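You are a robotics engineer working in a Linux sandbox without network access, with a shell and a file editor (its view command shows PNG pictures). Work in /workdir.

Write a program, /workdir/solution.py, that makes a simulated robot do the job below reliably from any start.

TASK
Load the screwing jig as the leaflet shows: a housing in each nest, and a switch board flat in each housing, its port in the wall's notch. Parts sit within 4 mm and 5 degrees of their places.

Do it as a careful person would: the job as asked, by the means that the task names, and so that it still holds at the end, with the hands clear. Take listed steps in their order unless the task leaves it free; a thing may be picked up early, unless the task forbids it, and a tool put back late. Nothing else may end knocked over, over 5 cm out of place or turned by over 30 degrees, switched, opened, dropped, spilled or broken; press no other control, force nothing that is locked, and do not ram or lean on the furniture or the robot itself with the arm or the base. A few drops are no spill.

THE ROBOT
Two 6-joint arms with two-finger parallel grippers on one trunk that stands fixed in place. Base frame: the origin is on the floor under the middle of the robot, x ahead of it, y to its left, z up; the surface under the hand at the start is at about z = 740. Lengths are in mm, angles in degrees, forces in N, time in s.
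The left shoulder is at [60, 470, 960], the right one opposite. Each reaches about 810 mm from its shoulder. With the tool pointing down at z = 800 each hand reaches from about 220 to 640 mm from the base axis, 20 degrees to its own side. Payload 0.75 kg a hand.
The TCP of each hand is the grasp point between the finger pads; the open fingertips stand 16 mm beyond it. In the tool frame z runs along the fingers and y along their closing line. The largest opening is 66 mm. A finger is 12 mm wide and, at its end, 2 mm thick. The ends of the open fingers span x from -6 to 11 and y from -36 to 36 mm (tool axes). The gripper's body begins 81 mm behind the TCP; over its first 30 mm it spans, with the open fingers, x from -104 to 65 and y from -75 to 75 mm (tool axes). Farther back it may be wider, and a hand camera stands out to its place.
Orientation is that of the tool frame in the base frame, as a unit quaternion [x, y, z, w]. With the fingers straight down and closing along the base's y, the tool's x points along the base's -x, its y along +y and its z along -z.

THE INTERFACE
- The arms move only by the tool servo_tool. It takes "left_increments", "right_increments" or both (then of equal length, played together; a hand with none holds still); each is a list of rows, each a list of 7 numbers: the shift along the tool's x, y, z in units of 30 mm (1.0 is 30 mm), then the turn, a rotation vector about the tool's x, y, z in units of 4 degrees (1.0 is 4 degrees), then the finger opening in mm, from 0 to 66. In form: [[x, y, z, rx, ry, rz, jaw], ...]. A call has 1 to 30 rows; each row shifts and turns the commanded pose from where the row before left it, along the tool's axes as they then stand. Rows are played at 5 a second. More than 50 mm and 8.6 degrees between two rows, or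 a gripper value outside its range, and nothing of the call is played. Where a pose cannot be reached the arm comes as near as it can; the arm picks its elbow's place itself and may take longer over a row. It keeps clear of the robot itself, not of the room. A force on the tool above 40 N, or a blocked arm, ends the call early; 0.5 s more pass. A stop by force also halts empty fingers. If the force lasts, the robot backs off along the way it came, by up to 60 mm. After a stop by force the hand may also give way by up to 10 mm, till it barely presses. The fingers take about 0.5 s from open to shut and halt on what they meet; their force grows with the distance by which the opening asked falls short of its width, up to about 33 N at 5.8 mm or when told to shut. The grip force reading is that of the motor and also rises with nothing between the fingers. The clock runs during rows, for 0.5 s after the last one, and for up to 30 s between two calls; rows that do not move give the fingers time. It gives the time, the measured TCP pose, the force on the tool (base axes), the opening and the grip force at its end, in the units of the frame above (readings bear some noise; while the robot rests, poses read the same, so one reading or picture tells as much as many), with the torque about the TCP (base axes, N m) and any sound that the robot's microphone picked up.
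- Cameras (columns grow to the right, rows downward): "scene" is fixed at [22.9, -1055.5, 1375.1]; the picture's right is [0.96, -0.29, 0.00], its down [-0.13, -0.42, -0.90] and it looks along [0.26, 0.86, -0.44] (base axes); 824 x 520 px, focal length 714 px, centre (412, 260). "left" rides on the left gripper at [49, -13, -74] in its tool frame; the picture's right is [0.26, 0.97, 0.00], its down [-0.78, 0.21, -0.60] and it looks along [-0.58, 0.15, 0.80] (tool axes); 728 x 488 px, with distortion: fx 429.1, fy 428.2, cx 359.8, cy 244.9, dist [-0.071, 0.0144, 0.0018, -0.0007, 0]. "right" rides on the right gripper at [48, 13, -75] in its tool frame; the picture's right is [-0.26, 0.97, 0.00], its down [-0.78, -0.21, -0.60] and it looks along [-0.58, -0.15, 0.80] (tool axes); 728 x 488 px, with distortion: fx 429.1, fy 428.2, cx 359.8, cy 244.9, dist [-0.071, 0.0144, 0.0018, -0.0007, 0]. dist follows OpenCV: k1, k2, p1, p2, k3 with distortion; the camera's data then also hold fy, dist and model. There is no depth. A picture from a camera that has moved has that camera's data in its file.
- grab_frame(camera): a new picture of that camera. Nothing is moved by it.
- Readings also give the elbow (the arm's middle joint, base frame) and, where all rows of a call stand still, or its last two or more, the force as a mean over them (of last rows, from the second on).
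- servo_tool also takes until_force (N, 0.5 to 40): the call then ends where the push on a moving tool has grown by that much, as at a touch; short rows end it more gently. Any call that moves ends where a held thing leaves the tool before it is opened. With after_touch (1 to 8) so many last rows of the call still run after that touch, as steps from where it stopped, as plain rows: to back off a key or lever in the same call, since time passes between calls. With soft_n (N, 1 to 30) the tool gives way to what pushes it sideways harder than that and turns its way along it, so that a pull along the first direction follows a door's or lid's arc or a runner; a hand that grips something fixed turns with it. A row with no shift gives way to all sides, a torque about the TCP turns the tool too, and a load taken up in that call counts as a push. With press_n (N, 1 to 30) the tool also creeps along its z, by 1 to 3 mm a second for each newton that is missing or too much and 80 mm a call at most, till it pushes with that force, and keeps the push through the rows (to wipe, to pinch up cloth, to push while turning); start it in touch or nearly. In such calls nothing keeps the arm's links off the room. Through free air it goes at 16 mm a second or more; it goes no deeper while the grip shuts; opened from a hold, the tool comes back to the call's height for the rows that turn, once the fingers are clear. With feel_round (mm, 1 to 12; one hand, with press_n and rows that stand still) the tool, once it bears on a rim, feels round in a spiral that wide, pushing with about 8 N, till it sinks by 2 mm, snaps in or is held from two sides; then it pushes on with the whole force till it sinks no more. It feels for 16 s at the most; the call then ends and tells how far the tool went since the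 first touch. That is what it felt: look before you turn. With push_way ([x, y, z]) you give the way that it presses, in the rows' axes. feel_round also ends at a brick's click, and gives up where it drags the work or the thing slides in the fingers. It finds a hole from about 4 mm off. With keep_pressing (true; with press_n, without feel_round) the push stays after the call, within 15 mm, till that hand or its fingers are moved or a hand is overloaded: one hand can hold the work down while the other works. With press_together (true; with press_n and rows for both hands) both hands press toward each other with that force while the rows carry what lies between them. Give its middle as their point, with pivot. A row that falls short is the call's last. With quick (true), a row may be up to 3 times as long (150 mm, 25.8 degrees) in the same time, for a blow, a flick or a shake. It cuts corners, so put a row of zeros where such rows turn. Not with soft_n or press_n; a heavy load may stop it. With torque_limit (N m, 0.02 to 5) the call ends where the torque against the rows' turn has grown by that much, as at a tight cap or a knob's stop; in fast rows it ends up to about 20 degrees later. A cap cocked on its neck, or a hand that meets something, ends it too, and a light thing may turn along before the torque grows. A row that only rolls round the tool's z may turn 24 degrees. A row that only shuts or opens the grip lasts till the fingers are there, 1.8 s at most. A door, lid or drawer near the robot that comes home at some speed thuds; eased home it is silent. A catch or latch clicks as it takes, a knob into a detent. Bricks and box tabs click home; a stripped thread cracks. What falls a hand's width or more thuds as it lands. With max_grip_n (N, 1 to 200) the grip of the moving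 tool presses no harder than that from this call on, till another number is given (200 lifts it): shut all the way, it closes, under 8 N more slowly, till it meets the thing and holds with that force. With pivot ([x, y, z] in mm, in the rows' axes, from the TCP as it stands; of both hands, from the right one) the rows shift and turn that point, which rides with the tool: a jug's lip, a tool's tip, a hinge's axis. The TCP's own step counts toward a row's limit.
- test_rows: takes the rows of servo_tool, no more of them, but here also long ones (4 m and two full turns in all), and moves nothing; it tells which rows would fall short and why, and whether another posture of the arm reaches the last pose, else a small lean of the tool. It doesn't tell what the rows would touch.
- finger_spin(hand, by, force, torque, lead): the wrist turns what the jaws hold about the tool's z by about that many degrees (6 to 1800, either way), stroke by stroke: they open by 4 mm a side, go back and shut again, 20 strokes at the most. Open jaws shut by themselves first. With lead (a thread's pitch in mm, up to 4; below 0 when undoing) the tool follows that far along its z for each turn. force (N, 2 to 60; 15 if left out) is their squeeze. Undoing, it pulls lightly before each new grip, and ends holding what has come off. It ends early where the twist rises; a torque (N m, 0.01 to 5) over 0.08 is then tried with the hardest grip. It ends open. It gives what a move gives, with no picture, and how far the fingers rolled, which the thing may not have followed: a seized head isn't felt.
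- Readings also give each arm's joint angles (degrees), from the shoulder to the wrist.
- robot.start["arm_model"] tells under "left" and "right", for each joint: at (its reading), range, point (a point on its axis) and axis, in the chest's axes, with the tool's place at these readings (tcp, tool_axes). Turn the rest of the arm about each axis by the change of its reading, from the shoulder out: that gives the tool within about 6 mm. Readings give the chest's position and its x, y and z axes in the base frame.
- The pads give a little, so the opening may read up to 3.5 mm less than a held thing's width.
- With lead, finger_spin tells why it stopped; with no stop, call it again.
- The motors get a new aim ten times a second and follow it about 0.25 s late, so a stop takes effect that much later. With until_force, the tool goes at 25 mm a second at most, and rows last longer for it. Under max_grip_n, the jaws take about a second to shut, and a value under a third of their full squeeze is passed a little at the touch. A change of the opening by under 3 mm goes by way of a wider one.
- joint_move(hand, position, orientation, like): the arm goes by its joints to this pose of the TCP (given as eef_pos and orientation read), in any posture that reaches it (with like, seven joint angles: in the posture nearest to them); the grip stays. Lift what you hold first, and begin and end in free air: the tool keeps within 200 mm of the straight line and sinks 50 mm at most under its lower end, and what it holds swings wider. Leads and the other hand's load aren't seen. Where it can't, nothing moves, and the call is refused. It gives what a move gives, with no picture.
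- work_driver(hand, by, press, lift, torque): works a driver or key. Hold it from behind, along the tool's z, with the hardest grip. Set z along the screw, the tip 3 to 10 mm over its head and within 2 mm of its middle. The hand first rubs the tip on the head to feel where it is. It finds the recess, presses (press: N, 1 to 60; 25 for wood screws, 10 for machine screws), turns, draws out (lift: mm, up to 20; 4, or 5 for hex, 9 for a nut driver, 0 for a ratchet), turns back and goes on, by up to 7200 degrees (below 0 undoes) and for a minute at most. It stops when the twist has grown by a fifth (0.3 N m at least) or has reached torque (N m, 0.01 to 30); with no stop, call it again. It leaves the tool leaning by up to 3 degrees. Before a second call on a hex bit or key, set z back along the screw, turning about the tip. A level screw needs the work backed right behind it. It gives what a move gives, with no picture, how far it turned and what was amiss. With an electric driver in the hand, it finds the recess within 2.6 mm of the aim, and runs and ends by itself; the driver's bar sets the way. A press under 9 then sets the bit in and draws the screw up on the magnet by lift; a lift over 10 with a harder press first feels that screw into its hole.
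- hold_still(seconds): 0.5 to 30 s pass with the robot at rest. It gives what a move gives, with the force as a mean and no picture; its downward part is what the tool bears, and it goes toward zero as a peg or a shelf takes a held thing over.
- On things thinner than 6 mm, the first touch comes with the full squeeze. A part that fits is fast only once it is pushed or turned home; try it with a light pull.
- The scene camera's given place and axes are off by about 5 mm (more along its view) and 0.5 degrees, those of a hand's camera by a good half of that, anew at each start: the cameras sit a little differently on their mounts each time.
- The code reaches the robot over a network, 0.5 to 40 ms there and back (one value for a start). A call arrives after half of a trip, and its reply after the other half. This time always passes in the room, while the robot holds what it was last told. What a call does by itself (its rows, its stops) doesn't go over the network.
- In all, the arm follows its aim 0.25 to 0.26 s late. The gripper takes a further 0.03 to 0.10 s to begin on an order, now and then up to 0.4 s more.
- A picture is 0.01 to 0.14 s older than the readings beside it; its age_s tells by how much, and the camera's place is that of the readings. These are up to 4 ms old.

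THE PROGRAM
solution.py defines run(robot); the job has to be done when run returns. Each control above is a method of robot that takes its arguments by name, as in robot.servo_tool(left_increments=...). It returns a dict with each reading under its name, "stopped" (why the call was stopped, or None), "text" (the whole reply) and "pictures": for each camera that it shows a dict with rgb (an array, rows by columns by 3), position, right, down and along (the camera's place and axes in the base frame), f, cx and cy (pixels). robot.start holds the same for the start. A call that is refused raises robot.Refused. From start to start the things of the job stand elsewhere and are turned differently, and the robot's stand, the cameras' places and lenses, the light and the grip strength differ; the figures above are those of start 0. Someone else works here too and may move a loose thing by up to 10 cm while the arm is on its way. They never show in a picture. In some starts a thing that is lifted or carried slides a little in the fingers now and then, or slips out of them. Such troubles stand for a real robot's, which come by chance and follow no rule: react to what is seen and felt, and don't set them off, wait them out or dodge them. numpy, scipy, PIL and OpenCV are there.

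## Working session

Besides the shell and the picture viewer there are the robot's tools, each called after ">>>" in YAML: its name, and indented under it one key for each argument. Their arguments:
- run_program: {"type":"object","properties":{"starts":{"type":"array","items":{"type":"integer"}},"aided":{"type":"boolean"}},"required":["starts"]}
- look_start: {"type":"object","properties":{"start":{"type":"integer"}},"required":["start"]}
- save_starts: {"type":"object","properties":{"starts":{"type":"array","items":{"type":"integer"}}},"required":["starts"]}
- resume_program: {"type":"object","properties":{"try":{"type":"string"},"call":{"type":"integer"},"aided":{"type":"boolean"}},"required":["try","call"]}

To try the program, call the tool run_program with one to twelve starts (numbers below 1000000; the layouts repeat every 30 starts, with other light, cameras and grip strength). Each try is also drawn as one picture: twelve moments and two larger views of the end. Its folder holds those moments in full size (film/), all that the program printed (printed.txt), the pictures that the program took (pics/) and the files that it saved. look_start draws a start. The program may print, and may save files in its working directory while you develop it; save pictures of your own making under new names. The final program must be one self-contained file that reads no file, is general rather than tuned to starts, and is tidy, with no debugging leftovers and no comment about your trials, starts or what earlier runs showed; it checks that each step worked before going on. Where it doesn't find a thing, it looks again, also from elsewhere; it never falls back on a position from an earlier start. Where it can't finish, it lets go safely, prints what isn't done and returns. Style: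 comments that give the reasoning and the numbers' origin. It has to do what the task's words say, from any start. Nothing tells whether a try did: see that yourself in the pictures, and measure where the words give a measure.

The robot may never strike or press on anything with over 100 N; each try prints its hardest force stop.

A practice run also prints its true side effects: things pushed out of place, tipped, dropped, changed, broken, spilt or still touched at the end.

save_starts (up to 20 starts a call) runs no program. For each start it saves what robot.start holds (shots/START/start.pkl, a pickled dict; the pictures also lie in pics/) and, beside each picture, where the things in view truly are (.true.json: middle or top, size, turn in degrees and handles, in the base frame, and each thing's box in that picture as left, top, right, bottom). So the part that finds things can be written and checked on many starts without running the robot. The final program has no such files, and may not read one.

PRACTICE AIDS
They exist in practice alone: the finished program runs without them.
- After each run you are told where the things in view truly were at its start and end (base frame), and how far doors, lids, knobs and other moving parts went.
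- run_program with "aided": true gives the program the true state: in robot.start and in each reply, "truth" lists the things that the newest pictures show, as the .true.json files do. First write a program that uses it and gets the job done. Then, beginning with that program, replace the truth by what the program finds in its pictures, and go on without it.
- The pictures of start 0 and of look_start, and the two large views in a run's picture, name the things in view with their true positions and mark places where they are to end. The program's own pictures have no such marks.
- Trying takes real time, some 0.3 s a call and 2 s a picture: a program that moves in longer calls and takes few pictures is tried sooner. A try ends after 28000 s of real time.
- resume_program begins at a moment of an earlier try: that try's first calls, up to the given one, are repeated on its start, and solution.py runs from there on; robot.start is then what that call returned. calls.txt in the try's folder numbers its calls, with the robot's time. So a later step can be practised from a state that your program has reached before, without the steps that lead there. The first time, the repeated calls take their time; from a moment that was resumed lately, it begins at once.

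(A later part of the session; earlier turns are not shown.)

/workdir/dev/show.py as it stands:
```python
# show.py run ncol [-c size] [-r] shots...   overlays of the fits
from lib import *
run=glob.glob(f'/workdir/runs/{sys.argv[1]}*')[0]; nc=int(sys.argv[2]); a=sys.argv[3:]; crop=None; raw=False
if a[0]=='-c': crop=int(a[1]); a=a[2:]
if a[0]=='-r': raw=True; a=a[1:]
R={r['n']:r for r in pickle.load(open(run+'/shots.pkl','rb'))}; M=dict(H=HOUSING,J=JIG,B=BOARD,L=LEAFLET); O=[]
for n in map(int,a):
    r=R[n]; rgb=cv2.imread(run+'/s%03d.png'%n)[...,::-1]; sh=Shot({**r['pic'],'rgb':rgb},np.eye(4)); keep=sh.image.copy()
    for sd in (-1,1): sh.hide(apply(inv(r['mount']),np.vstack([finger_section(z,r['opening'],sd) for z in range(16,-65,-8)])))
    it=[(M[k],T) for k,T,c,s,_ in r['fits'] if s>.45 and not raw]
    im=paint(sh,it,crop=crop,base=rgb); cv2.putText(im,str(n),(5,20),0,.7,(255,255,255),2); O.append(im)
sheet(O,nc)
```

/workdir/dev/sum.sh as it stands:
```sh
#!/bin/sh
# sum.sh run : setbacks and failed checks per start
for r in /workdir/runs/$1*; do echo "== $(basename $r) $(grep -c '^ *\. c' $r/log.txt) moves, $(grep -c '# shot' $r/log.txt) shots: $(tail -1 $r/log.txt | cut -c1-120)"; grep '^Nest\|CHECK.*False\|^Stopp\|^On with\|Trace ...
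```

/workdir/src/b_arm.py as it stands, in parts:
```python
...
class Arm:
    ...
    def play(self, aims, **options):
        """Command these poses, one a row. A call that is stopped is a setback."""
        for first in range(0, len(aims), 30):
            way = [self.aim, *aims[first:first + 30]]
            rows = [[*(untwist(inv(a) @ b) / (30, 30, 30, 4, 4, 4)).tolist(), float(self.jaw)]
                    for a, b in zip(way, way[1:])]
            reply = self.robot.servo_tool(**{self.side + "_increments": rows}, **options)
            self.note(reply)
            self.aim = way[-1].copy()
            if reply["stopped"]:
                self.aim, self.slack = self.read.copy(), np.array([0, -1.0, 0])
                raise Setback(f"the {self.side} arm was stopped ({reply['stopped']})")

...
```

>>> run_program:
  starts: [34,36,37,38,39,40,41,42,44,45,46,47]

```text
start 34: the program ran to its end; ended at 549 s after 292 calls; force stops 0; side effects: none; picture: runs/021_start34/film.png
truly, at the start (base frame, mm): open fan housing middle [351.0, 25.0, 765.0], turned -13.0 degrees; switch board middle [253.0, -329.0, 755.0], turned -90.0 degrees; open fan housing middle [300.0, 188.0, 765.0], turned -83.0 degrees; switch board middle [315.0, -329.0, 755.0], turned -90.0 degrees; open fan housing middle [402.0, 297.0, 765.0], turned -95.0 degrees; switch board middle [377.0, -329.0, 755.0], turned -90.0 degrees; right spare rotor middle [362.0, 72.0, 780.0], turned to -0.0 degrees (shut 0.0, open 360.0); leaflet middle [555.0, -3.0, 873.0], turned -97.0 degrees; left spare rotor middle [451.0, 293.0, 780.0], turned to -0.0 degrees (shut 0.0, open 360.0); middle spare rotor middle [348.0, 194.0, 780.0], turned to -0.0 degrees (shut 0.0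, open 360.0)
truly, at the end (base frame, mm): open fan housing middle [323.0, -212.0, 775.0], turned -90.0 degrees; switch board middle [319.0, -30.0, 782.0], turned -90.0 degrees; open fan housing middle [325.0, -120.0, 775.0], turned -90.0 degrees; switch board middle [317.0, -215.0, 782.0], turned -89.0 degrees; open fan housing middle [326.0, -28.0, 775.0], turned -90.0 degrees; switch board middle [320.0, -123.0, 782.0], turned -90.0 degrees; handle cover middle [325.0, -595.0, 749.0], turned -87.0 degrees; right spare rotor middle [372.0, -212.0, 790.0], turned to -1.0 degrees (shut 0.0, open 360.0); round guard middle [468.0, -580.0, 754.0], turned -90.0 degrees; middle spare rotor middle [374.0, -120.0, 790.0], turned to -1.6 degrees (shut 0.0, open 360.0); front shell middle [401.0, -690.0, 759.0], turned -90.0 degrees; left spare rotor middle [374.0, -28.0, 790.0], turned to -1.4 degrees (shut 0.0, open 360.0)
truly, parts that move: right spare rotor turns from 0 (shut) to 360 (open) degrees: -0 at the start, -1 to 0.3 on the way, -1 at the end; left spare rotor turns from 0 (shut) to 360 (open) degrees: -0 at the start, -1.5 to -0 on the way, -1.4 at the end; middle spare rotor turns from 0 (shut) to 360 (open) degrees: -0 at the start, -2.2 to -0 on the way, -1.6 at the end
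   !! set_housing it has slid too far in the fingers
  !! shift it has slid too far in the fingers
   !! pick it isn't where it was
  !! shift it isn't where it was
   !! pick it lies so that another grip is needed
  !! shift it lies so that another grip is needed
The jig is loaded.

start 36: the program ran to its end; ended at 406 s after 229 calls; force stops 0; side effects: none; picture: runs/021_start36/film.png
truly, at the start (base frame, mm): open fan housing middle [422.0, -54.0, 765.0], turned -62.0 degrees; switch board middle [253.0, -379.0, 755.0], turned -90.0 degrees; open fan housing middle [294.0, 118.0, 765.0], turned -60.0 degrees; switch board middle [315.0, -379.0, 755.0], turned -90.0 degrees; open fan housing middle [548.0, 241.0, 765.0], turned 126.0 degrees; switch board middle [377.0, -379.0, 755.0], turned -90.0 degrees; right spare rotor middle [465.0, -31.0, 780.0], turned to 0.0 degrees (shut 0.0, open 360.0); middle spare rotor middle [336.0, 142.0, 780.0], turned to -0.0 degrees (shut 0.0, open 360.0); left spare rotor middle [508.0, 212.0, 780.0], turned to -0.0 degrees (shut 0.0, open 360.0); leaflet middle [661.0, -225.0, 873.0], turned -81.0 degrees
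truly, at the end (base frame, mm): open fan housing middle [326.0, -262.0, 775.0], turned -90.0 degrees; switch board middle [319.0, -81.0, 782.0], turned -90.0 degrees; open fan housing middle [326.0, -170.0, 775.0], turned -90.0 degrees; switch board middle [319.0, -265.0, 782.0], turned -89.0 degrees; open fan housing middle [325.0, -78.0, 775.0], turned -90.0 degrees; switch board middle [320.0, -172.0, 782.0], turned -90.0 degrees; right spare rotor middle [374.0, -262.0, 790.0], turned to 0.8 degrees (shut 0.0, open 360.0); handle cover middle [325.0, -645.0, 749.0], turned -87.0 degrees; middle spare rotor middle [374.0, -170.0, 790.0], turned to -1.3 degrees (shut 0.0, open 360.0); round guard middle [468.0, -630.0, 754.0], turned -90.0 degrees; left spare rotor middle [373.0, -78.0, 790.0], turned to 0.9 degrees (shut 0.0, open 360.0); front shell middle [401.0, -740.0, 759.0], turned -90.0 degrees; leaflet middle [661.0, -225.0, 873.0], turned -81.0 degrees
truly, parts that move: right spare rotor turns from 0 (shut) to 360 (open) degrees: 0 at the start, 0 to 0.8 on the way, 0.8 at the end; middle spare rotor turns from 0 (shut) to 360 (open) degrees: -0 at the start, -3 to -0 on the way, -1.3 at the end; left spare rotor turns from 0 (shut) to 360 (open) degrees: -0 at the start, -0 to 1.2 on the way, 0.9 at the end
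   !! pick it was moved while the hand came down
  !! shift it was moved while the hand came down
The jig is loaded.

start 37: the program ran to its end; ended at 469 s after 234 calls; force stops 0; side effects: none; picture: runs/021_start37/film.png
truly, at the start (base frame, mm): open fan housing middle [364.0, 19.0, 765.0], turned 29.0 degrees; switch board middle [253.0, -329.0, 755.0], turned -90.0 degrees; open fan housing middle [365.0, 184.0, 765.0], turned -99.0 degrees; switch board middle [315.0, -329.0, 755.0], turned -90.0 degrees; open fan housing middle [430.0, 307.0, 765.0], turned 91.0 degrees; switch board middle [377.0, -329.0, 755.0], turned -90.0 degrees; right spare rotor middle [340.0, 61.0, 780.0], turned to -0.0 degrees (shut 0.0, open 360.0); left spare rotor middle [382.0, 306.0, 780.0], turned to -0.0 degrees (shut 0.0, open 360.0); middle spare rotor middle [413.0, 176.0, 780.0], turned to -0.0 degrees (shut 0.0, open 360.0); leaflet middle [625.0, -106.0, 873.0], turned -98.0 degrees
truly, at the end (base frame, mm): open fan housing middle [324.0, -212.0, 775.0], turned -90.0 degrees; switch board middle [319.0, -123.0, 782.0], turned -90.0 degrees; open fan housing middle [326.0, -120.0, 775.0], turned -90.0 degrees; switch board middle [318.0, -215.0, 782.0], turned -90.0 degrees; open fan housing middle [326.0, -28.0, 775.0], turned -90.0 degrees; switch board middle [319.0, -30.0, 782.0], turned -90.0 degrees; handle cover middle [325.0, -595.0, 749.0], turned -87.0 degrees; right spare rotor middle [372.0, -212.0, 790.0], turned to 0.4 degrees (shut 0.0, open 360.0); round guard middle [468.0, -580.0, 754.0], turned -90.0 degrees; front shell middle [401.0, -690.0, 759.0], turned -90.0 degrees; middle spare rotor middle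 [374.0, -120.0, 790.0], turned to 1.2 degrees (shut 0.0, open 360.0)
truly, parts that move: right spare rotor turns from 0 (shut) to 360 (open) degrees: -0 at the start, -0 to 0.5 on the way, 0.4 at the end; left spare rotor turns from 0 (shut) to 360 (open) degrees: -0 at the start, -2.1 to -0 on the way, -2.1 at the end; middle spare rotor turns from 0 (shut) to 360 (open) degrees: -0 at the start, -0 to 1.2 on the way, 1.2 at the end
   !! sight_place its place wasn't where it had been seen
  !! shift its place wasn't where it had been seen
The jig is loaded.

start 38: the program ran to its end; ended at 460 s after 249 calls; force stops 0; side effects: none; picture: runs/021_start38/film.png
truly, at the start (base frame, mm): open fan housing middle [386.0, -77.0, 765.0], turned 3.0 degrees; switch board middle [253.0, -429.0, 755.0], turned -90.0 degrees; open fan housing middle [331.0, 79.0, 765.0], turned -79.0 degrees; switch board middle [315.0, -429.0, 755.0], turned -90.0 degrees; open fan housing middle [354.0, 210.0, 765.0], turned -83.0 degrees; switch board middle [377.0, -429.0, 755.0], turned -90.0 degrees; left spare rotor middle [402.0, 215.0, 780.0], turned to -0.0 degrees (shut 0.0, open 360.0); middle spare rotor middle [378.0, 89.0, 780.0], turned to -0.0 degrees (shut 0.0, open 360.0); right spare rotor middle [383.0, -28.0, 780.0], turned to -0.0 degrees (shut 0.0, open 360.0); leaflet middle [661.0, -268.0, 873.0], turned -92.0 degrees
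truly, at the end (base frame, mm): open fan housing middle [326.0, -312.0, 775.0], turned -90.0 degrees; switch board middle [320.0, -223.0, 782.0], turned -89.0 degrees; open fan housing middle [326.0, -220.0, 775.0], turned -90.0 degrees; switch board middle [319.0, -315.0, 782.0], turned -89.0 degrees; open fan housing middle [326.0, -128.0, 775.0], turned -90.0 degrees; switch board middle [319.0, -131.0, 782.0], turned -90.0 degrees; right spare rotor middle [374.0, -312.0, 790.0], turned to 1.0 degrees (shut 0.0, open 360.0); middle spare rotor middle [375.0, -220.0, 790.0], turned to -0.9 degrees (shut 0.0, open 360.0); handle cover middle [325.0, -695.0, 749.0], turned -87.0 degrees; left spare rotor middle [374.0, -128.0, 790.0], turned to -0.8 degrees (shut 0.0, open 360.0); round guard middle [468.0, -680.0, 754.0], turned -90.0 degrees; leaflet middle [661.0, -268.0, 873.0], turned -92.0 degrees; front shell middle [401.0, -790.0, 759.0], turned -90.0 degrees
truly, parts that move: left spare rotor turns from 0 (shut) to 360 (open) degrees: -0 at the start, -0.8 to 0.9 on the way, -0.8 at the end; middle spare rotor turns from 0 (shut) to 360 (open) degrees: -0 at the start, -1 to -0 on the way, -0.9 at the end; right spare rotor turns from 0 (shut) to 360 (open) degrees: -0 at the start, -0 to 1 on the way, 1 at the end
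   !! set_housing it has slid too far in the fingers
  !! shift it has slid too far in the fingers
   !! pick it isn't where it was
  !! shift it isn't where it was
The jig is loaded.

start 39: the program ran to its end; ended at 0 s after 1 calls; force stops 0; side effects: none; picture: runs/021_start39/film.png
truly, at the start (base frame, mm): open fan housing middle [477.0, -24.0, 765.0], turned -1.0 degrees; switch board middle [303.0, -379.0, 755.0], turned -90.0 degrees; open fan housing middle [309.0, 66.0, 765.0], turned -97.0 degrees; switch board middle [365.0, -379.0, 755.0], turned -90.0 degrees; open fan housing middle [458.0, 226.0, 765.0], turned -114.0 degrees; switch board middle [427.0, -379.0, 755.0], turned -90.0 degrees; middle spare rotor middle [358.0, 60.0, 780.0], turned to -0.0 degrees (shut 0.0, open 360.0); left spare rotor middle [502.0, 206.0, 780.0], turned to -0.0 degrees (shut 0.0, open 360.0); right spare rotor middle [477.0, 25.0, 780.0], turned to 0.0 degrees (shut 0.0, open 360.0); leaflet middle [693.0, -73.0, 873.0], turned -93.0 degrees
truly, at the end (base frame, mm): open fan housing middle [477.0, -24.0, 765.0], turned -1.0 degrees; switch board middle [303.0, -379.0, 755.0], turned -90.0 degrees; open fan housing middle [309.0, 66.0, 765.0], turned -97.0 degrees; switch board middle [365.0, -379.0, 755.0], turned -90.0 degrees; open fan housing middle [458.0, 226.0, 765.0], turned -114.0 degrees; switch board middle [427.0, -379.0, 755.0], turned -90.0 degrees; middle spare rotor middle [358.0, 60.0, 780.0], turned to -0.0 degrees (shut 0.0, open 360.0); left spare rotor middle [502.0, 206.0, 780.0], turned to -0.0 degrees (shut 0.0, open 360.0); right spare rotor middle [477.0, 25.0, 780.0], turned to 0.0 degrees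 (shut 0.0, open 360.0); leaflet middle [693.0, -73.0, 873.0], turned -93.0 degrees
truly, parts that move: middle spare rotor turns from 0 (shut) to 360 (open) degrees: -0 at the start, -0 to -0 on the way, -0 at the end; left spare rotor turns from 0 (shut) to 360 (open) degrees: -0 at the start, -0 to -0 on the way, -0 at the end; right spare rotor turns from 0 (shut) to 360 (open) degrees: 0 at the start, 0 to 0 on the way, 0 at the end

start 40: the program ran to its end; ended at 398 s after 221 calls; force stops 0; side effects: none; picture: runs/021_start40/film.png
truly, at the start (base frame, mm): open fan housing middle [373.0, 43.0, 765.0], turned -29.0 degrees; switch board middle [253.0, -329.0, 755.0], turned -90.0 degrees; open fan housing middle [325.0, 194.0, 765.0], turned -91.0 degrees; open fan housing middle [366.0, 291.0, 765.0], turned -94.0 degrees; switch board middle [377.0, -329.0, 755.0], turned -90.0 degrees; right spare rotor middle [397.0, 86.0, 780.0], turned to -0.0 degrees (shut 0.0, open 360.0); left spare rotor middle [414.0, 287.0, 780.0], turned to -0.0 degrees (shut 0.0, open 360.0); middle spare rotor middle [373.0, 193.0, 780.0], turned to -0.0 degrees (shut 0.0, open 360.0); leaflet middle [635.0, -120.0, 873.0], turned -88.0 degrees
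truly, at the end (base frame, mm): open fan housing middle [325.0, -212.0, 775.0], turned -90.0 degrees; switch board middle [318.0, -31.0, 782.0], turned -90.0 degrees; open fan housing middle [324.0, -121.0, 775.0], turned -91.0 degrees; switch board middle [318.0, -215.0, 782.0], turned -89.0 degrees; open fan housing middle [325.0, -28.0, 775.0], turned -90.0 degrees; switch board middle [317.0, -124.0, 782.0], turned -91.0 degrees; handle cover middle [325.0, -595.0, 749.0], turned -87.0 degrees; right spare rotor middle [374.0, -212.0, 790.0], turned to -0.3 degrees (shut 0.0, open 360.0); round guard middle [468.0, -580.0, 754.0], turned -90.0 degrees; middle spare rotor middle [373.0, -122.0, 790.0], turned to -1.8 degrees (shut 0.0, open 360.0); front shell middle [401.0, -690.0, 759.0], turned -90.0 degrees; left spare rotor middle [373.0, -28.0, 790.0], turned to -1.3 degrees (shut 0.0, open 360.0)
truly, parts that move: right spare rotor turns from 0 (shut) to 360 (open) degrees: -0 at the start, -0.3 to 0.4 on the way, -0.3 at the end; left spare rotor turns from 0 (shut) to 360 (open) degrees: -0 at the start, -1.3 to -0 on the way, -1.3 at the end; middle spare rotor turns from 0 (shut) to 360 (open) degrees: -0 at the start, -1.8 to -0 on the way, -1.8 at the end
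   !! pick it was moved while the hand came down
  !! shift it was moved while the hand came down
   !! sight_spot the spot for setting it down isn't free
  !! shift the spot for setting it down isn't free
   !! pick it isn't where it was
  !! shift it isn't where it was
The jig is loaded.

start 41: the program ran to its end; ended at 366 s after 220 calls; force stops 0; side effects: none; picture: runs/021_start41/film.png
truly, at the start (base frame, mm): open fan housing middle [358.0, -8.0, 765.0], turned 60.0 degrees; switch board middle [303.0, -379.0, 755.0], turned -90.0 degrees; open fan housing middle [342.0, 134.0, 765.0], turned -86.0 degrees; switch board middle [365.0, -379.0, 755.0], turned -90.0 degrees; open fan housing middle [305.0, 253.0, 765.0], turned -81.0 degrees; switch board middle [427.0, -379.0, 755.0], turned -90.0 degrees; left spare rotor middle [353.0, 261.0, 780.0], turned to -0.0 degrees (shut 0.0, open 360.0); middle spare rotor middle [391.0, 137.0, 780.0], turned to -0.0 degrees (shut 0.0, open 360.0); right spare rotor middle [316.0, 16.0, 780.0], turned to -0.0 degrees (shut 0.0, open 360.0); leaflet middle [627.0, -222.0, 873.0], turned -85.0 degrees
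truly, at the end (base frame, mm): open fan housing middle [376.0, -262.0, 775.0], turned -90.0 degrees; switch board middle [368.0, -81.0, 782.0], turned -90.0 degrees; open fan housing middle [376.0, -170.0, 775.0], turned -90.0 degrees; switch board middle [369.0, -265.0, 782.0], turned -90.0 degrees; open fan housing middle [374.0, -78.0, 775.0], turned -90.0 degrees; switch board middle [369.0, -173.0, 782.0], turned -90.0 degrees; right spare rotor middle [424.0, -262.0, 790.0], turned to -0.8 degrees (shut 0.0, open 360.0); handle cover middle [375.0, -645.0, 749.0], turned -87.0 degrees; middle spare rotor middle [424.0, -170.0, 790.0], turned to 0.6 degrees (shut 0.0, open 360.0); round guard middle [518.0, -630.0, 754.0], turned -90.0 degrees; leaflet middle [627.0, -222.0, 873.0], turned -85.0 degrees; left spare rotor middle [423.0, -78.0, 790.0], turned to -0.9 degrees (shut 0.0, open 360.0); front shell middle [451.0, -740.0, 759.0], turned -90.0 degrees
truly, parts that move: left spare rotor turns from 0 (shut) to 360 (open) degrees: -0 at the start, -0.9 to -0 on the way, -0.9 at the end; middle spare rotor turns from 0 (shut) to 360 (open) degrees: -0 at the start, -0.3 to 0.6 on the way, 0.6 at the end; right spare rotor turns from 0 (shut) to 360 (open) degrees: -0 at the start, -0.8 to -0 on the way, -0.8 at the end
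The jig is loaded.

start 42: the program ran to its end; ended at 480 s after 270 calls; force stops 0; side effects: none; picture: runs/021_start42/film.png
truly, at the start (base frame, mm): open fan housing middle [448.0, -83.0, 765.0], turned 4.0 degrees; switch board middle [303.0, -429.0, 755.0], turned -90.0 degrees; open fan housing middle [403.0, 100.0, 765.0], turned -81.0 degrees; switch board middle [365.0, -429.0, 755.0], turned -90.0 degrees; open fan housing middle [360.0, 210.0, 765.0], turned 90.0 degrees; switch board middle [427.0, -429.0, 755.0], turned -90.0 degrees; left spare rotor middle [311.0, 210.0, 780.0], turned to -0.0 degrees (shut 0.0, open 360.0); middle spare rotor middle [451.0, 108.0, 780.0], turned to -0.0 degrees (shut 0.0, open 360.0); right spare rotor middle [445.0, -35.0, 780.0], turned to 0.0 degrees (shut 0.0, open 360.0); leaflet middle [667.0, -296.0, 873.0], turned -88.0 degrees
truly, at the end (base frame, mm): open fan housing middle [374.0, -313.0, 775.0], turned -90.0 degrees; switch board middle [367.0, -131.0, 782.0], turned -90.0 degrees; open fan housing middle [376.0, -220.0, 775.0], turned -90.0 degrees; switch board middle [367.0, -316.0, 782.0], turned -90.0 degrees; open fan housing middle [373.0, -129.0, 775.0], turned -90.0 degrees; switch board middle [370.0, -223.0, 782.0], turned -90.0 degrees; right spare rotor middle [422.0, -313.0, 790.0], turned to 0.4 degrees (shut 0.0, open 360.0); middle spare rotor middle [424.0, -220.0, 790.0], turned to 0.0 degrees (shut 0.0, open 360.0); handle cover middle [375.0, -695.0, 749.0], turned -87.0 degrees; left spare rotor middle [422.0, -129.0, 790.0], turned to -604.3 degrees (shut 0.0, open 360.0); round guard middle [518.0, -680.0, 754.0], turned -90.0 degrees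; leaflet middle [667.0, -296.0, 873.0], turned -88.0 degrees
truly, parts that move: left spare rotor turns from 0 (shut) to 360 (open) degrees: -0 at the start, -604.3 to 0.6 on the way, -604.3 at the end; middle spare rotor turns from 0 (shut) to 360 (open) degrees: -0 at the start, -0.5 to -0 on the way, 0 at the end; right spare rotor turns from 0 (shut) to 360 (open) degrees: 0 at the start, 0 to 0.5 on the way, 0.4 at the end
   !! pick it was moved while the hand came down
  !! shift it was moved while the hand came down
   !! pick it was moved while the hand came down
  !! shift it was moved while the hand came down
   !! pick it was moved while the hand came down
  !! shift it was moved while the hand came down
The jig is loaded.

start 44: the program ran to its end; ended at 395 s after 216 calls; force stops 0; side effects: none; picture: runs/021_start44/film.png
truly, at the start (base frame, mm): open fan housing middle [372.0, 32.0, 765.0], turned -11.0 degrees; switch board middle [303.0, -329.0, 755.0], turned -90.0 degrees; open fan housing middle [436.0, 194.0, 765.0], turned -90.0 degrees; switch board middle [365.0, -329.0, 755.0], turned -90.0 degrees; open fan housing middle [417.0, 295.0, 765.0], turned -89.0 degrees; switch board middle [427.0, -329.0, 755.0], turned -90.0 degrees; left spare rotor middle [466.0, 296.0, 780.0], turned to -0.0 degrees (shut 0.0, open 360.0); right spare rotor middle [381.0, 80.0, 780.0], turned to 0.0 degrees (shut 0.0, open 360.0); middle spare rotor middle [485.0, 194.0, 780.0], turned to -0.0 degrees (shut 0.0, open 360.0); leaflet middle [695.0, -35.0, 873.0], turned -106.0 degrees
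truly, at the end (base frame, mm): open fan housing middle [375.0, -211.0, 775.0], turned -90.0 degrees; switch board middle [366.0, -31.0, 782.0], turned -90.0 degrees; open fan housing middle [374.0, -119.0, 775.0], turned -90.0 degrees; switch board middle [368.0, -214.0, 782.0], turned -89.0 degrees; open fan housing middle [373.0, -28.0, 775.0], turned -90.0 degrees; switch board middle [366.0, -122.0, 782.0], turned -90.0 degrees; handle cover middle [375.0, -595.0, 749.0], turned -87.0 degrees; right spare rotor middle [424.0, -211.0, 790.0], turned to -0.5 degrees (shut 0.0, open 360.0); round guard middle [518.0, -580.0, 754.0], turned -90.0 degrees; middle spare rotor middle [422.0, -119.0, 790.0], turned to -0.1 degrees (shut 0.0, open 360.0); front shell middle [451.0, -690.0, 759.0], turned -90.0 degrees
truly, parts that move: left spare rotor turns from 0 (shut) to 360 (open) degrees: -0 at the start, -0 to 1.2 on the way, 1.2 at the end; right spare rotor turns from 0 (shut) to 360 (open) degrees: 0 at the start, -0.7 to 0 on the way, -0.5 at the end; middle spare rotor turns from 0 (shut) to 360 (open) degrees: -0 at the start, -0.3 to 0.3 on the way, -0.1 at the end
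   !! pick it lies so that another grip is needed
  !! shift it lies so that another grip is needed
The jig is loaded.

start 45: the program ran to its end; ended at 405 s after 230 calls; force stops 0; side effects: none; picture: runs/021_start45/film.png
truly, at the start (base frame, mm): open fan housing middle [350.0, -25.0, 765.0], turned -44.0 degrees; switch board middle [253.0, -379.0, 755.0], turned -90.0 degrees; open fan housing middle [313.0, 122.0, 765.0], turned -88.0 degrees; switch board middle [315.0, -379.0, 755.0], turned -90.0 degrees; open fan housing middle [303.0, 240.0, 765.0], turned -102.0 degrees; switch board middle [377.0, -379.0, 755.0], turned -90.0 degrees; right spare rotor middle [383.0, 10.0, 780.0], turned to -0.1 degrees (shut 0.0, open 360.0); leaflet middle [552.0, -46.0, 873.0], turned -89.0 degrees; left spare rotor middle [351.0, 230.0, 780.0], turned to -0.0 degrees (shut 0.0, open 360.0); middle spare rotor middle [362.0, 124.0, 780.0], turned to -0.0 degrees (shut 0.0, open 360.0)
truly, at the end (base frame, mm): open fan housing middle [324.0, -263.0, 775.0], turned -90.0 degrees; switch board middle [320.0, -81.0, 782.0], turned -89.0 degrees; open fan housing middle [326.0, -170.0, 775.0], turned -90.0 degrees; switch board middle [317.0, -266.0, 782.0], turned -90.0 degrees; open fan housing middle [326.0, -78.0, 775.0], turned -90.0 degrees; switch board middle [320.0, -173.0, 782.0], turned -90.0 degrees; right spare rotor middle [373.0, -263.0, 790.0], turned to 0.6 degrees (shut 0.0, open 360.0); middle spare rotor middle [374.0, -170.0, 790.0], turned to -0.8 degrees (shut 0.0, open 360.0); handle cover middle [325.0, -645.0, 749.0], turned -87.0 degrees; round guard middle [468.0, -630.0, 754.0], turned -90.0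 degrees; left spare rotor middle [374.0, -78.0, 790.0], turned to -1.0 degrees (shut 0.0, open 360.0); front shell middle [401.0, -740.0, 759.0], turned -90.0 degrees
truly, parts that move: right spare rotor turns from 0 (shut) to 360 (open) degrees: -0.1 at the start, -0.1 to 0.6 on the way, 0.6 at the end; left spare rotor turns from 0 (shut) to 360 (open) degrees: -0 at the start, -1 to -0 on the way, -1 at the end; middle spare rotor turns from 0 (shut) to 360 (open) degrees: -0 at the start, -0.9 to 1 on the way, -0.8 at the end
   !! pick the fingers didn't get down beside it
  !! shift the fingers didn't get down beside it
The jig is loaded.

start 46: the program ran to its end; ended at 403 s after 227 calls; force stops 0; side effects: none; picture: runs/021_start46/film.png
truly, at the start (base frame, mm): open fan housing middle [296.0, -48.0, 765.0], turned -83.0 degrees; switch board middle [253.0, -429.0, 755.0], turned -90.0 degrees; open fan housing middle [347.0, 89.0, 765.0], turned -95.0 degrees; switch board middle [315.0, -429.0, 755.0], turned -90.0 degrees; open fan housing middle [338.0, 187.0, 765.0], turned -90.0 degrees; switch board middle [377.0, -429.0, 755.0], turned -90.0 degrees; left spare rotor middle [387.0, 186.0, 780.0], turned to -0.0 degrees (shut 0.0, open 360.0); middle spare rotor middle [396.0, 85.0, 780.0], turned to -0.0 degrees (shut 0.0, open 360.0); right spare rotor middle [344.0, -42.0, 780.0], turned to 0.0 degrees (shut 0.0, open 360.0); leaflet middle [602.0, -204.0, 873.0], turned -78.0 degrees
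truly, at the end (base frame, mm): open fan housing middle [323.0, -312.0, 775.0], turned -90.0 degrees; switch board middle [320.0, -132.0, 782.0], turned -90.0 degrees; open fan housing middle [325.0, -221.0, 775.0], turned -90.0 degrees; switch board middle [318.0, -315.0, 782.0], turned -90.0 degrees; open fan housing middle [326.0, -129.0, 775.0], turned -90.0 degrees; switch board middle [319.0, -224.0, 782.0], turned -90.0 degrees; right spare rotor middle [372.0, -312.0, 790.0], turned to -0.4 degrees (shut 0.0, open 360.0); middle spare rotor middle [374.0, -221.0, 790.0], turned to -0.5 degrees (shut 0.0, open 360.0); left spare rotor middle [374.0, -129.0, 790.0], turned to -0.3 degrees (shut 0.0, open 360.0); handle cover middle [325.0, -695.0, 749.0], turned -87.0 degrees; round guard middle [468.0, -680.0, 754.0], turned -90.0 degrees; leaflet middle [602.0, -204.0, 873.0], turned -78.0 degrees
truly, parts that move: left spare rotor turns from 0 (shut) to 360 (open) degrees: -0 at the start, -0.3 to -0 on the way, -0.3 at the end; middle spare rotor turns from 0 (shut) to 360 (open) degrees: -0 at the start, -0.5 to 0.1 on the way, -0.5 at the end; right spare rotor turns from 0 (shut) to 360 (open) degrees: 0 at the start, -0.4 to 0.2 on the way, -0.4 at the end
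   !! pick it lies so that another grip is needed
  !! shift it lies so that another grip is needed
The jig is loaded.

start 47: the program ran to its end; ended at 377 s after 223 calls; force stops 0; side effects: none; picture: runs/021_start47/film.png
truly, at the start (base frame, mm): open fan housing middle [346.0, -47.0, 765.0], turned 73.0 degrees; switch board middle [253.0, -429.0, 755.0], turned -90.0 degrees; open fan housing middle [395.0, 83.0, 765.0], turned -97.0 degrees; switch board middle [315.0, -429.0, 755.0], turned -90.0 degrees; open fan housing middle [375.0, 206.0, 765.0], turned -90.0 degrees; switch board middle [377.0, -429.0, 755.0], turned -90.0 degrees; left spare rotor middle [423.0, 206.0, 780.0], turned to -0.0 degrees (shut 0.0, open 360.0); middle spare rotor middle [443.0, 77.0, 780.0], turned to -0.0 degrees (shut 0.0, open 360.0); right spare rotor middle [300.0, -32.0, 780.0], turned to 0.0 degrees (shut 0.0, open 360.0)
truly, at the end (base frame, mm): open fan housing middle [323.0, -312.0, 775.0], turned -90.0 degrees; switch board middle [316.0, -131.0, 782.0], turned -90.0 degrees; open fan housing middle [325.0, -220.0, 775.0], turned -90.0 degrees; switch board middle [317.0, -315.0, 782.0], turned -91.0 degrees; open fan housing middle [323.0, -128.0, 775.0], turned -90.0 degrees; switch board middle [318.0, -223.0, 782.0], turned -90.0 degrees; right spare rotor middle [371.0, -312.0, 790.0], turned to 0.7 degrees (shut 0.0, open 360.0); middle spare rotor middle [373.0, -220.0, 790.0], turned to 0.6 degrees (shut 0.0, open 360.0); left spare rotor middle [371.0, -128.0, 790.0], turned to -0.5 degrees (shut 0.0, open 360.0); handle cover middle [325.0, -695.0, 749.0], turned -87.0 degrees; round guard middle [468.0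, -680.0, 754.0], turned -90.0 degrees; leaflet middle [662.0, -226.0, 873.0], turned -78.0 degrees
truly, parts that move: left spare rotor turns from 0 (shut) to 360 (open) degrees: -0 at the start, -0.5 to 0.2 on the way, -0.5 at the end; middle spare rotor turns from 0 (shut) to 360 (open) degrees: -0 at the start, -0 to 0.6 on the way, 0.6 at the end; right spare rotor turns from 0 (shut) to 360 (open) degrees: 0 at the start, 0 to 0.7 on the way, 0.7 at the end
The jig is loaded.
```

```bash
cd /workdir; ls runs/021_start39; cat runs/021_start39/printed.txt | head -20; cat runs/021_start39/log.txt | head -30; cat runs/021_start39/calls.txt; dev/sum.sh 021
```

```text
film
film.png
log.txt
pics
printed.txt
shots.pkl
solution.py

> work
 > survey housing
Traceback (most recent call last):
  File "solution.py", line 1307, in _p
    try: _play(self, aims, **k)
         ~~~~~^^^^^^^^^^^^^^^^^
  File "solution.py", line 577, in play
    reply = self.robot.servo_tool(**{self.side + "_increments": rows}, **options)
  File "solution.py", line 1301, in servo_tool
    r = s.r.servo_tool(**k); _S['call'] += 1; _S['last'] = r; return r
Refused: 66.1 is not a number from 0 to 66

During handling of the above exception, another exception occurred:

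Traceback (most recent call last):
  File "solution.py", line 1343, in run
    try: (experiment if 'experiment' in globals() else _run)(_Rob(robot))
         ~~~~~~~~~~~~~~~~~~~~~~~~~~~~~~~~~~~~~~~~~~~~~~~~~~~^^^^^^^^^^^^^
  File "solution.py", line 1254, in run
    job.work()
    ~~~~~~~~^^
  File "solution.py", line 1292, in w
    try: r = fn(self, *a, **k)
             ~~^^^^^^^^^^^^^^^
  File "solution.py", line 1236, in work
== 021_start34 179 moves, 109 shots: The jig is loaded.
Nest 2, housing: it isn't where it was.
Nest 2, housing: it has slid too far in the fingers.
CHECK housing 1 False None
Nest 2, housing: it isn't where it was.
Nest 2, housing: it lies so that another grip is needed.
== 021_start36 141 moves, 83 shots: The jig is loaded.
Nest 2, housing: it was moved while the hand came down.
== 021_start37 145 moves, 83 shots: The jig is loaded.
CHECK board 1 False None
Nest 2, board: its place wasn't where it had been seen.
== 021_start38 149 moves, 93 shots: The jig is loaded.
Nest 2, housing: it has slid too far in the fingers.
CHECK housing 1 False None
Nest 2, housing: it isn't where it was.
== 021_start39 0 moves, 0 shots: 
Traceback (most recent call last):
Traceback (most recent call last):
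== 021_start40 136 moves, 83 shots: The jig is loaded.
Nest 2, housing: it was moved while the hand came down.
Nest 2, housing: the spot for setting it down isn't free.
Nest 3, housing: it isn't where it was.
== 021_start41 139 moves, 77 shots: The jig is loaded.
== 021_start42 162 moves, 102 shots: The jig is loaded.
Nest 2, housing: it was moved while the hand came down.
Nest 2, housing: it was moved while the hand came down.
Nest 2, housing: it was moved while the hand came down.
Nest 2, housing: it was moved while the hand came down.
Nest 2, housing: it was moved while the hand came down.
Nest 2, housing: it was moved while the hand came down.
== 021_start44 133 moves, 81 shots: The jig is loaded.
Nest 1, housing: it lies so that another grip is needed.
== 021_start45 146 moves, 83 shots: The jig is loaded.
Nest 1, board: the fingers didn't get down beside it.
== 021_start46 140 moves, 83 shots: The jig is loaded.
Nest 2, housing: it lies so that another grip is needed.
== 021_start47 142 moves, 79 shots: The jig is loaded.cat: runs/021_start39/calls.txt: No such file or directory
```

```bash
cd /workdir; sed -i 's/float(self.jaw)\]/float(min(self.jaw, 66))]/' src/b_arm.py; awk '/> shift housing 1/{f=1} f' runs/021_start42/log.txt | cut -c1-150 | awk '/> sight_place/{s=1} /> pick/{s=0} !s' | grep -v '~ [JL]' | head -75
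```

```text
  > shift housing 1
   > plan housing H[441.9 114.4 738.8  11.2  -1.1   0.5] 1
   < plan (right, [-82.8   0.   41.7   0.  -30.    0. ], None)
   > pick right housing H[441.9 114.4 738.8  11.2  -1.1   0.5] [-82.8   0.   41.7   0.  -30.    0. ]
    > travel right [360.   97.9 858.9  10.9 -31.1   0.6]
     . c37 t72 r20 [359.9  99.9 858.2  10.9 -31.1   0.2] err [-0.1  2.  -0.7] r592 F [-5.5, -18.0, 0.6] w 60.2  
    > look right housing [441.9 114.4] 100
     # shot 14 c38 right askew [1.6 0.8 0. ] sunk 2.5
     < see_jig False
       ~ H fit[447.2 111.  742.   10.5  -1.6  -0.6] n377 0.83 sd[0.29 0.17 0.17 0.21 0.16 0.09]
       ~ H fit[ 309.5  207.8  739.1 -178.7    0.6    0.2] n119 0.76 sd[1.04 1.55 1.4  0.66 0.46 0.52]
       ~ H fit[447.2 111.1 742.   10.5  -1.6  -0.6] n378 0.83 sd[0.29 0.16 0.17 0.2  0.15 0.09]
    < look (shot14, (H[443.8 111.6 740.   10.5   0.    0. ]))
    . c39 t75 r8 [360.4  97.  808.4  11.  -29.9   0.4] err [-2.   0.5  1.7] r586 F [0.7, 3.0, 3.0] w 60.2  
    # shot 15 c40 right askew [ 1.9  2.4 -0. ] sunk 2.1
      ~ H fit[444.4 112.4 738.3  11.   -0.3   0. ] n421 0.75 sd[0.18 0.16 0.09 0.18 0.09 0.06]
    . c41 t77 r6 [364.   95.7 777.4  11.  -30.1  -0.5] err [ 1.1 -0.9 -2.2] r588 F [-5.7, -15.9, 3.7] w 60.2  
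    # shot 16 c42 right askew [ 1.9  2.4 -0. ] sunk 2.1
      ~ H fit[444.7 112.4 737.2  11.1   0.1   0. ] n366 0.58 sd[0.16 0.18 0.09 0.18 0.07 0.07]
      ~ H fit[444.7 112.4 737.2  11.1   0.1   0. ] n366 0.58 sd[0.17 0.18 0.09 0.18 0.07 0.07]
   !! pick it was moved while the hand came down
  !! shift it was moved while the hand came down
Nest 2, housing: it was moved while the hand came down.
  . c43 t80 r12 [364.5  95.9 864.   10.4 -30.3   0. ] err [ 0.5  0.2 -1. ] r592 F [0.9, 1.7, -5.6] w 60.2  
  > shift housing 1
   > plan housing H[444.4 112.4 738.3  11.   -0.3   0. ] 1
   < plan (right, [-82.8   0.   41.7   0.  -30.    0. ], None)
   > pick right housing H[444.4 112.4 738.3  11.   -0.3   0. ] [-82.8   0.   41.7   0.  -30.    0. ]
    > travel right [362.9  96.6 859.6  11.  -30.3   0. ]
     . c48 t91 r20 [361.1  98.5 857.7  11.  -30.5  -0.1] err [-1.8  1.9 -1.8] r593 F [-6.4, -19.4, 0.4] w 60.2  
    > look right housing [444.4 112.4] 100
     # shot 19 c49 right askew [1.6 0.7 0. ] sunk 2.8
     < see_jig False
       ~ H fit[447.4 111.1 741.9  10.5  -1.7  -0.6] n377 0.85 sd[0.29 0.16 0.16 0.2  0.15 0.09]
       ~ H fit[ 309.2  207.5  738.9 -178.8    0.9    0.3] n121 0.77 sd[1.   1.52 1.36 0.65 0.42 0.46]
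       ~ H fit[447.4 111.1 741.9  10.5  -1.7  -0.5] n377 0.85 sd[0.29 0.16 0.16 0.2  0.15 0.09]
    < look (shot19, (H[443.7 111.5 740.   10.5   0.   -0. ]))
    . c50 t94 r8 [363.2  95.3 808.8  10.9 -29.7   0.1] err [ 0.9 -1.1  2.1] r586 F [1.4, 2.4, 3.1] w 60.2  
    # shot 20 c51 right askew [ 1.8  2.5 -0. ] sunk 2.1
      ~ H fit[444.5 112.1 738.3  11.   -0.2  -0.2] n415 0.73 sd[0.17 0.15 0.09 0.17 0.09 0.06]
    . c52 t96 r6 [363.2  99.7 782.1  11.  -30.6   0.1] err [0.2 3.2 2.3] r589 F [1.2, 1.6, 4.2] w 60.2  
    # shot 21 c53 right askew [ 1.8  2.5 -0. ] sunk 2.1
      ~ H fit[444.9 112.5 737.2  11.1  -0.   -0. ] n372 0.59 sd[0.15 0.17 0.08 0.17 0.07 0.06]
      ~ H fit[444.9 112.5 737.2  11.1  -0.    0. ] n372 0.60 sd[0.16 0.17 0.08 0.17 0.07 0.06]
   !! pick it was moved while the hand came down
  !! shift it was moved while the hand came down
Nest 2, housing: it was moved while the hand came down.
  . c54 t99 r11 [360.5  97.3 860.   10.7 -30.2  -0. ] err [-2.7 -2.4 -5. ] r591 F [0.0, 2.1, -5.7] w 60.2  
  > shift housing 1
   > plan housing H[444.5 112.1 738.3  11.   -0.2  -0.2] 1
   < plan (right, [-82.8   0.   41.7   0.  -30.    0. ], None)
   > pick right housing H[444.5 112.1 738.3  11.   -0.2  -0.2] [-82.8   0.   41.7   0.  -30.    0. ]
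    > travel right [363.   96.5 859.8  11.  -30.2  -0.2]
     . c59 t110 r20 [360.8  99.4 856.3  11.  -30.   -0.1] err [-2.2  2.9 -3.5] r594 F [-5.3, -19.4, 0.6] w 60.2  
    > look right housing [444.5 112.1] 100
     # shot 24 c60 right askew [1.6 0.8 0. ] sunk 2.7
     < see_jig False
       ~ H fit[447.4 111.  742.1  10.5  -1.6  -0.4] n386 0.84 sd[0.28 0.17 0.16 0.2  0.15 0.08]
       ~ H fit[ 309.8  208.5  738.7 -179.2    1.     0. ] n141 0.74 sd[0.75 1.13 1.03 0.51 0.3  0.39]
       ~ H fit[447.4 111.  742.1  10.5  -1.6  -0.4] n386 0.84 sd[0.28 0.17 0.16 0.2  0.15 0.08]
    < look (shot24, (H[444.1 111.3 740.   10.5   0.    0. ], H[ 306.4  208.8  740.9 -179.2   -0.7   -0.1]))
    . c61 t113 r8 [363.2  94.7 807.8  10.9 -29.8  -0.1] err [ 0.6 -1.5  1.1] r586 F [1.9, 3.0, 2.2] w 60.2  
    # shot 25 c62 right askew [ 1.8  2.4 -0. ] sunk 2.4
      ~ H fit[444.9 112.3 736.8  11.   -0.3  -0.2] n415 0.72 sd[0.18 0.15 0.09 0.17 0.09 0.06]
    . c63 t115 r6 [362.3  96.2 778.4  11.4 -30.2  -0.5] err [-1.1 -0.4  0.3] r587 F [-4.9, -16.2, 3.4] w 60.2  
    # shot 26 c64 right askew [ 1.8  2.4 -0. ] sunk 2.4
      ~ H fit[444.2 112.8 736.8  11.2   0.1   0.1] n366 0.56 sd[0.17 0.19 0.09 0.18 0.07 0.08]
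      ~ H fit[444.2 112.9 736.8  11.2   0.1   0.1] n366 0.56 sd[0.17 0.19 0.09 0.18 0.07 0.08]
   !! pick it was moved while the hand came down
  !! shift it was moved while the hand came down
Nest 2, housing: it was moved while the hand came down.
  . c65 t118 r11 [361.6  97.  863.6  10.6 -30.5  -0.2] err [-0.7  0.8 -1.4] r592 F [2.0, 2.0, -5.4] w 60.2  
  > shift housing 1
   > plan housing H[444.9 112.3 736.8  11.   -0.3  -0.2] 1
   < plan (right, [-82.8   0.   41.7   0.  -30.    0. ], None)
```

```bash
cd /workdir/dev; python3 show.py 021_start42 2 15 16; cd ..;  for s in 34 38; do echo == $s; grep -v '~' runs/021_start$s/log.txt | grep -B22 -A22 '!! set_housing' | cut -c1-150; done
```

```text
== 34
     # shot 28 c79 right askew [-1.2  0.7 -0. ] sunk 4.1
     < see_jig False
    < look (shot28, (H[379.6 176.7 740.   33.3   0.    0. ]))
    . c80 t166 r10 [320.9 139.5 806.8  33.3 -29.5   0.1] err [-0.4  1.2  0.1] r579 F [-5.3, -19.2, 2.3] w 60.5  
    # shot 29 c81 right askew [-0.8  1.8 -0. ] sunk 6.0
    . c82 t168 r5 [321.4 139.9 779.6  34.1 -30.2  -0.2] err [0.1 1.2 1.8] r578 F [-0.5, 3.0, 3.6] w 60.5  
    # shot 30 c83 right askew [-0.8  1.8 -0. ] sunk 6.0
    . c84 t169 r2 [320.9 139.9 779.   33.9 -30.2  -0. ] r577 F [2.0, 8.3, 4.6] w 41.4  
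    . c85 t170 r4 [320.8 138.9 787.7  33.8 -30.3  -0.2] err [-0.1 -1.  -1.3] r576 F [6.2, 15.9, -6.1] w 41.4  
    # shot 31 c86 right askew [-0.8  1.8 -0. ] sunk 6.0
    < see_held [-39.3  -0.2  71.6   0.7  30.   -0.4]
   < pick [-39.3  -0.2  71.6   0.7  30.   -0.4]
   > carry right housing H[379.2 177.6 745.8  33.1  -0.3   0.6] [-39.3  -0.2  71.6   0.7  30.   -0.4] [ 365.1 -108.1  774.     2.1    0.     0. ]
    > travel right [ 295.3 -110.7  816.4    3.1  -30.    -0.8] H[380.  177.3 748.5  33.1  -1.   -0.4] 
     . c88 t182 r34 [ 296.4 -111.2  818.2    3.   -30.1   -0.5] err [ 1.1 -0.5  1.9] r377 F [1.0, 2.5, 3.2] w 41.4  
    # shot 32 c89 right askew [-1.2  0.7 -0. ] sunk 4.1
    < see_held [-39.2  -0.3  71.7   0.7  30.   -0.2]
   < carry [-39.2  -0.3  71.7   0.7  30.   -0.2]
   > set_housing right H[ 366.3 -108.4  775.9    2.2   -0.1    0.2] [-39.2  -0.3  71.7   0.7  30.   -0.2] [ 365.1 -108.1  750.     2.1    0.     0. ]
    . c90 t187 r4 [ 295.4 -111.3  808.1    3.1  -30.    -0.7] err [ 0.2 -0.6 -0.3] r377 F [0.5, 0.4, 3.4] w 41.4  
    # shot 33 c91 right askew [-1.2  0.7 -0. ] sunk 4.1
    < see_held [-39.2  -0.4  71.7   0.8  30.1  -0.1]
   !! set_housing it has slid too far in the fingers
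  !! shift it has slid too far in the fingers
Nest 2, housing: it has slid too far in the fingers.
  . c92 t195 r23 [320.3 139.2 861.   33.8 -29.7  -0.5] err [-1.1 -0.7 -4. ] r584 F [-5.5, -19.6, 0.0] w 41.4  
  . c93 t197 r8 [319.2 141.3 800.8  34.6 -30.3  -0.1] err [-2.2  1.4  1.2] r577 F [0.3, 4.3, 2.1] w 41.4  
  . c94 t199 r7 [321.1 136.5 783.9  34.2 -29.3  -0.7] err [-0.3 -3.4  4.3] r577 F [3.8, 16.2, -2.6] w 41.4 stopped in row 5 (right hand): the force on
  . c95 t200 r2 [320.4 134.3 778.6  34.5 -29.   -0.9] r576 F [6.7, 20.8, -5.9] w 49.4  
  . c96 t203 r11 [322.  133.5 881.   33.8 -30.1  -0.3] err [ 1.6 -0.8 16. ] r580 F [-0.3, 0.4, -5.0] w 49.4  
  > overview 1
   > travel right [ 298.8 -110.5  852.     2.1   -0.     0. ]
    . c97 t206 r16 [ 298.7 -108.1  848.4    2.    -0.2    0.5] err [-0.1  2.4 -3.6] r436 F [3.4, 7.8, -3.7] w 65.9  
   # shot 34 c98 right askew [-1.2  0.7 -0. ] sunk 4.1
   < see_jig True
   > check housing 1 shot34
CHECK housing 1 False None
  > shift housing 1
   > plan housing H[ 365.2 -108.8  765.6    2.1    0.1   -0.1] 1
   < plan (right, [-61.3   0.   42.    0.   -0.    0. ], None)
   > sight_place right housing 1 [-61.3   0.   42.    0.   -0.    0. ]
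    > travel right [ 308.7 -115.3  862.     0.9   -0.    -0. ]
     . c99 t208 r5 [ 307.  -116.3  859.4    1.3    0.    -0. ] err [-1.7 -1.  -2.6] r444 F [0.2, -0.5, -5.6] w 60.1  
    # shot 35 c100 right askew [ 0.6  0.9 -0. ] sunk 6.6
    < see_jig True
== 38
    > travel right [303.9  69.8 834.2   5.5 -30.   -0. ]
     . c37 t70 r6 [303.2  71.3 837.1   5.8 -29.9   0.4] err [-0.7  1.5  2.9] r544 F [1.1, 2.8, 3.7] w 59.6  
    . c38 t71 r4 [303.7  70.  807.7   6.  -30.    0.1] err [-0.2  0.2  1. ] r542 F [1.1, 2.2, 3.5] w 59.6  
    # shot 15 c39 right askew [-3.3 -3.   0. ] sunk -0.8
    . c40 t73 r4 [304.   65.2 777.1   4.9 -30.   -0.9] err [-0.9 -2.  -3.1] r542 F [-2.5, -6.6, 3.0] w 59.6  
    . c41 t74 r2 [306.4  67.2 779.    4.9 -30.3  -0.2] err [ 1.5  0.  -1.2] r542 F [1.8, 8.4, -4.7] w 59.6  
    # shot 16 c42 right askew [-3.3 -3.   0. ] sunk -0.8
    . c43 t76 r2 [306.2  66.5 779.5   5.  -30.1  -0.4] r542 F [1.1, 6.2, 0.1] w 41.4  
    . c44 t77 r3 [306.3  66.  786.7   4.9 -30.1  -0.5] err [ 0.1 -0.5 -2.8] r542 F [0.3, 3.9, -6.8] w 41.4  
    # shot 17 c45 right askew [-3.3 -3.   0. ] sunk -0.8
    < see_held [-39.9   1.1  70.5  -0.8  29.8  -0.5]
   < pick [-39.9   1.1  70.5  -0.8  29.8  -0.5]
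   > carry right housing H[375.9  72.3 745.7   5.3  -0.3  -0.4] [-39.9   1.1  70.5  -0.8  29.8  -0.5] [ 368.4 -237.   774.    -7.4    0.     0. ]
    > travel right [ 299.4 -228.2  815.3   -8.   -29.8   -0.1] H[374.7  72.3 742.    5.3   1.3  -0.3] 
     . c47 t90 r38 [ 301.3 -226.3  820.2   -8.1  -29.8    0.8] err [1.9 1.9 4.9] r287 F [-0.1, 0.9, 2.9] w 41.4  
    # shot 18 c48 right askew [-3.3 -1.4  0.1] sunk 1.1
    < see_held [-39.9   0.9  70.6  -0.7  29.9  -0.4]
   < carry [-39.9   0.9  70.6  -0.7  29.9  -0.4]
   > set_housing right H[ 370.6 -234.1  778.7   -7.1    0.1    0.7] [-39.9   0.9  70.6  -0.7  29.9  -0.4] [ 368.4 -237.   750.    -7.4    0.     0. ]
    . c49 t95 r3 [ 299.7 -227.1  807.3   -7.8  -30.2   -0.1] err [ 0.5  1.1 -0. ] r287 F [1.4, 2.5, 3.8] w 41.4  
    # shot 19 c50 right askew [-3.3 -1.4  0.1] sunk 1.1
    < see_held [-39.8   1.   70.6  -0.7  30.   -0.4]
   !! set_housing it has slid too far in the fingers
  !! shift it has slid too far in the fingers
Nest 2, housing: it has slid too far in the fingers.
  . c51 t104 r26 [304.5  65.  862.6   4.5 -30.   -0.4] err [-1.9 -2.2 -2.4] r545 F [-3.8, -15.4, -0.5] w 41.4  
  . c52 t107 r8 [305.1  69.1 800.8   5.2 -30.1  -0.4] err [-1.3  1.9  1.8] r542 F [0.6, 1.7, 3.0] w 41.4  
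  . c53 t108 r6 [307.9  67.5 780.6   5.1 -30.5  -0.2] err [1.5 0.3 1.6] r541 F [0.0, 2.6, 2.7] w 41.4  
  . c54 t110 r2 [308.4  66.6 779.    5.  -30.6  -0.2] r540 F [-0.5, 0.7, 3.2] w 49.6  
  . c55 t112 r12 [308.8  65.5 863.8   4.6 -30.8   0.1] err [ 0.4 -1.1 -1.2] r544 F [-0.4, -0.8, -6.0] w 49.6  
  > overview 1
   > travel right [ 302.7 -228.4  852.    -7.4   -0.     0. ]
    . c56 t117 r18 [ 304.1 -225.6  854.8   -7.5   -0.2    0.5] err [1.4 2.8 2.8] r352 F [6.3, 6.2, -3.5] w 65.5  
   # shot 20 c57 right askew [-3.3 -1.4  0.1] sunk 1.1
   < see_jig True
   > check housing 1 shot20
CHECK housing 1 False None
  > shift housing 1
   > plan housing H[ 369.1 -235.8  766.3   -7.3   -0.2   -0.1] 1
   < plan (right, [-61.3   0.   42.    0.   -0.    0. ], None)
   > sight_place right housing 1 [-61.3   0.   42.    0.   -0.    0. ]
    > travel right [ 307.6 -220.6  862.    -7.2    0.     0. ]
     . c58 t119 r5 [ 304.8 -222.4  859.1   -6.7    0.4   -0.4] err [-2.8 -1.8 -2.9] r365 F [-4.7, -6.7, 0.4] w 59.4  
    # shot 21 c59 right askew [-2.4 -2.3  0. ] sunk 5.8
    < see_jig True
```

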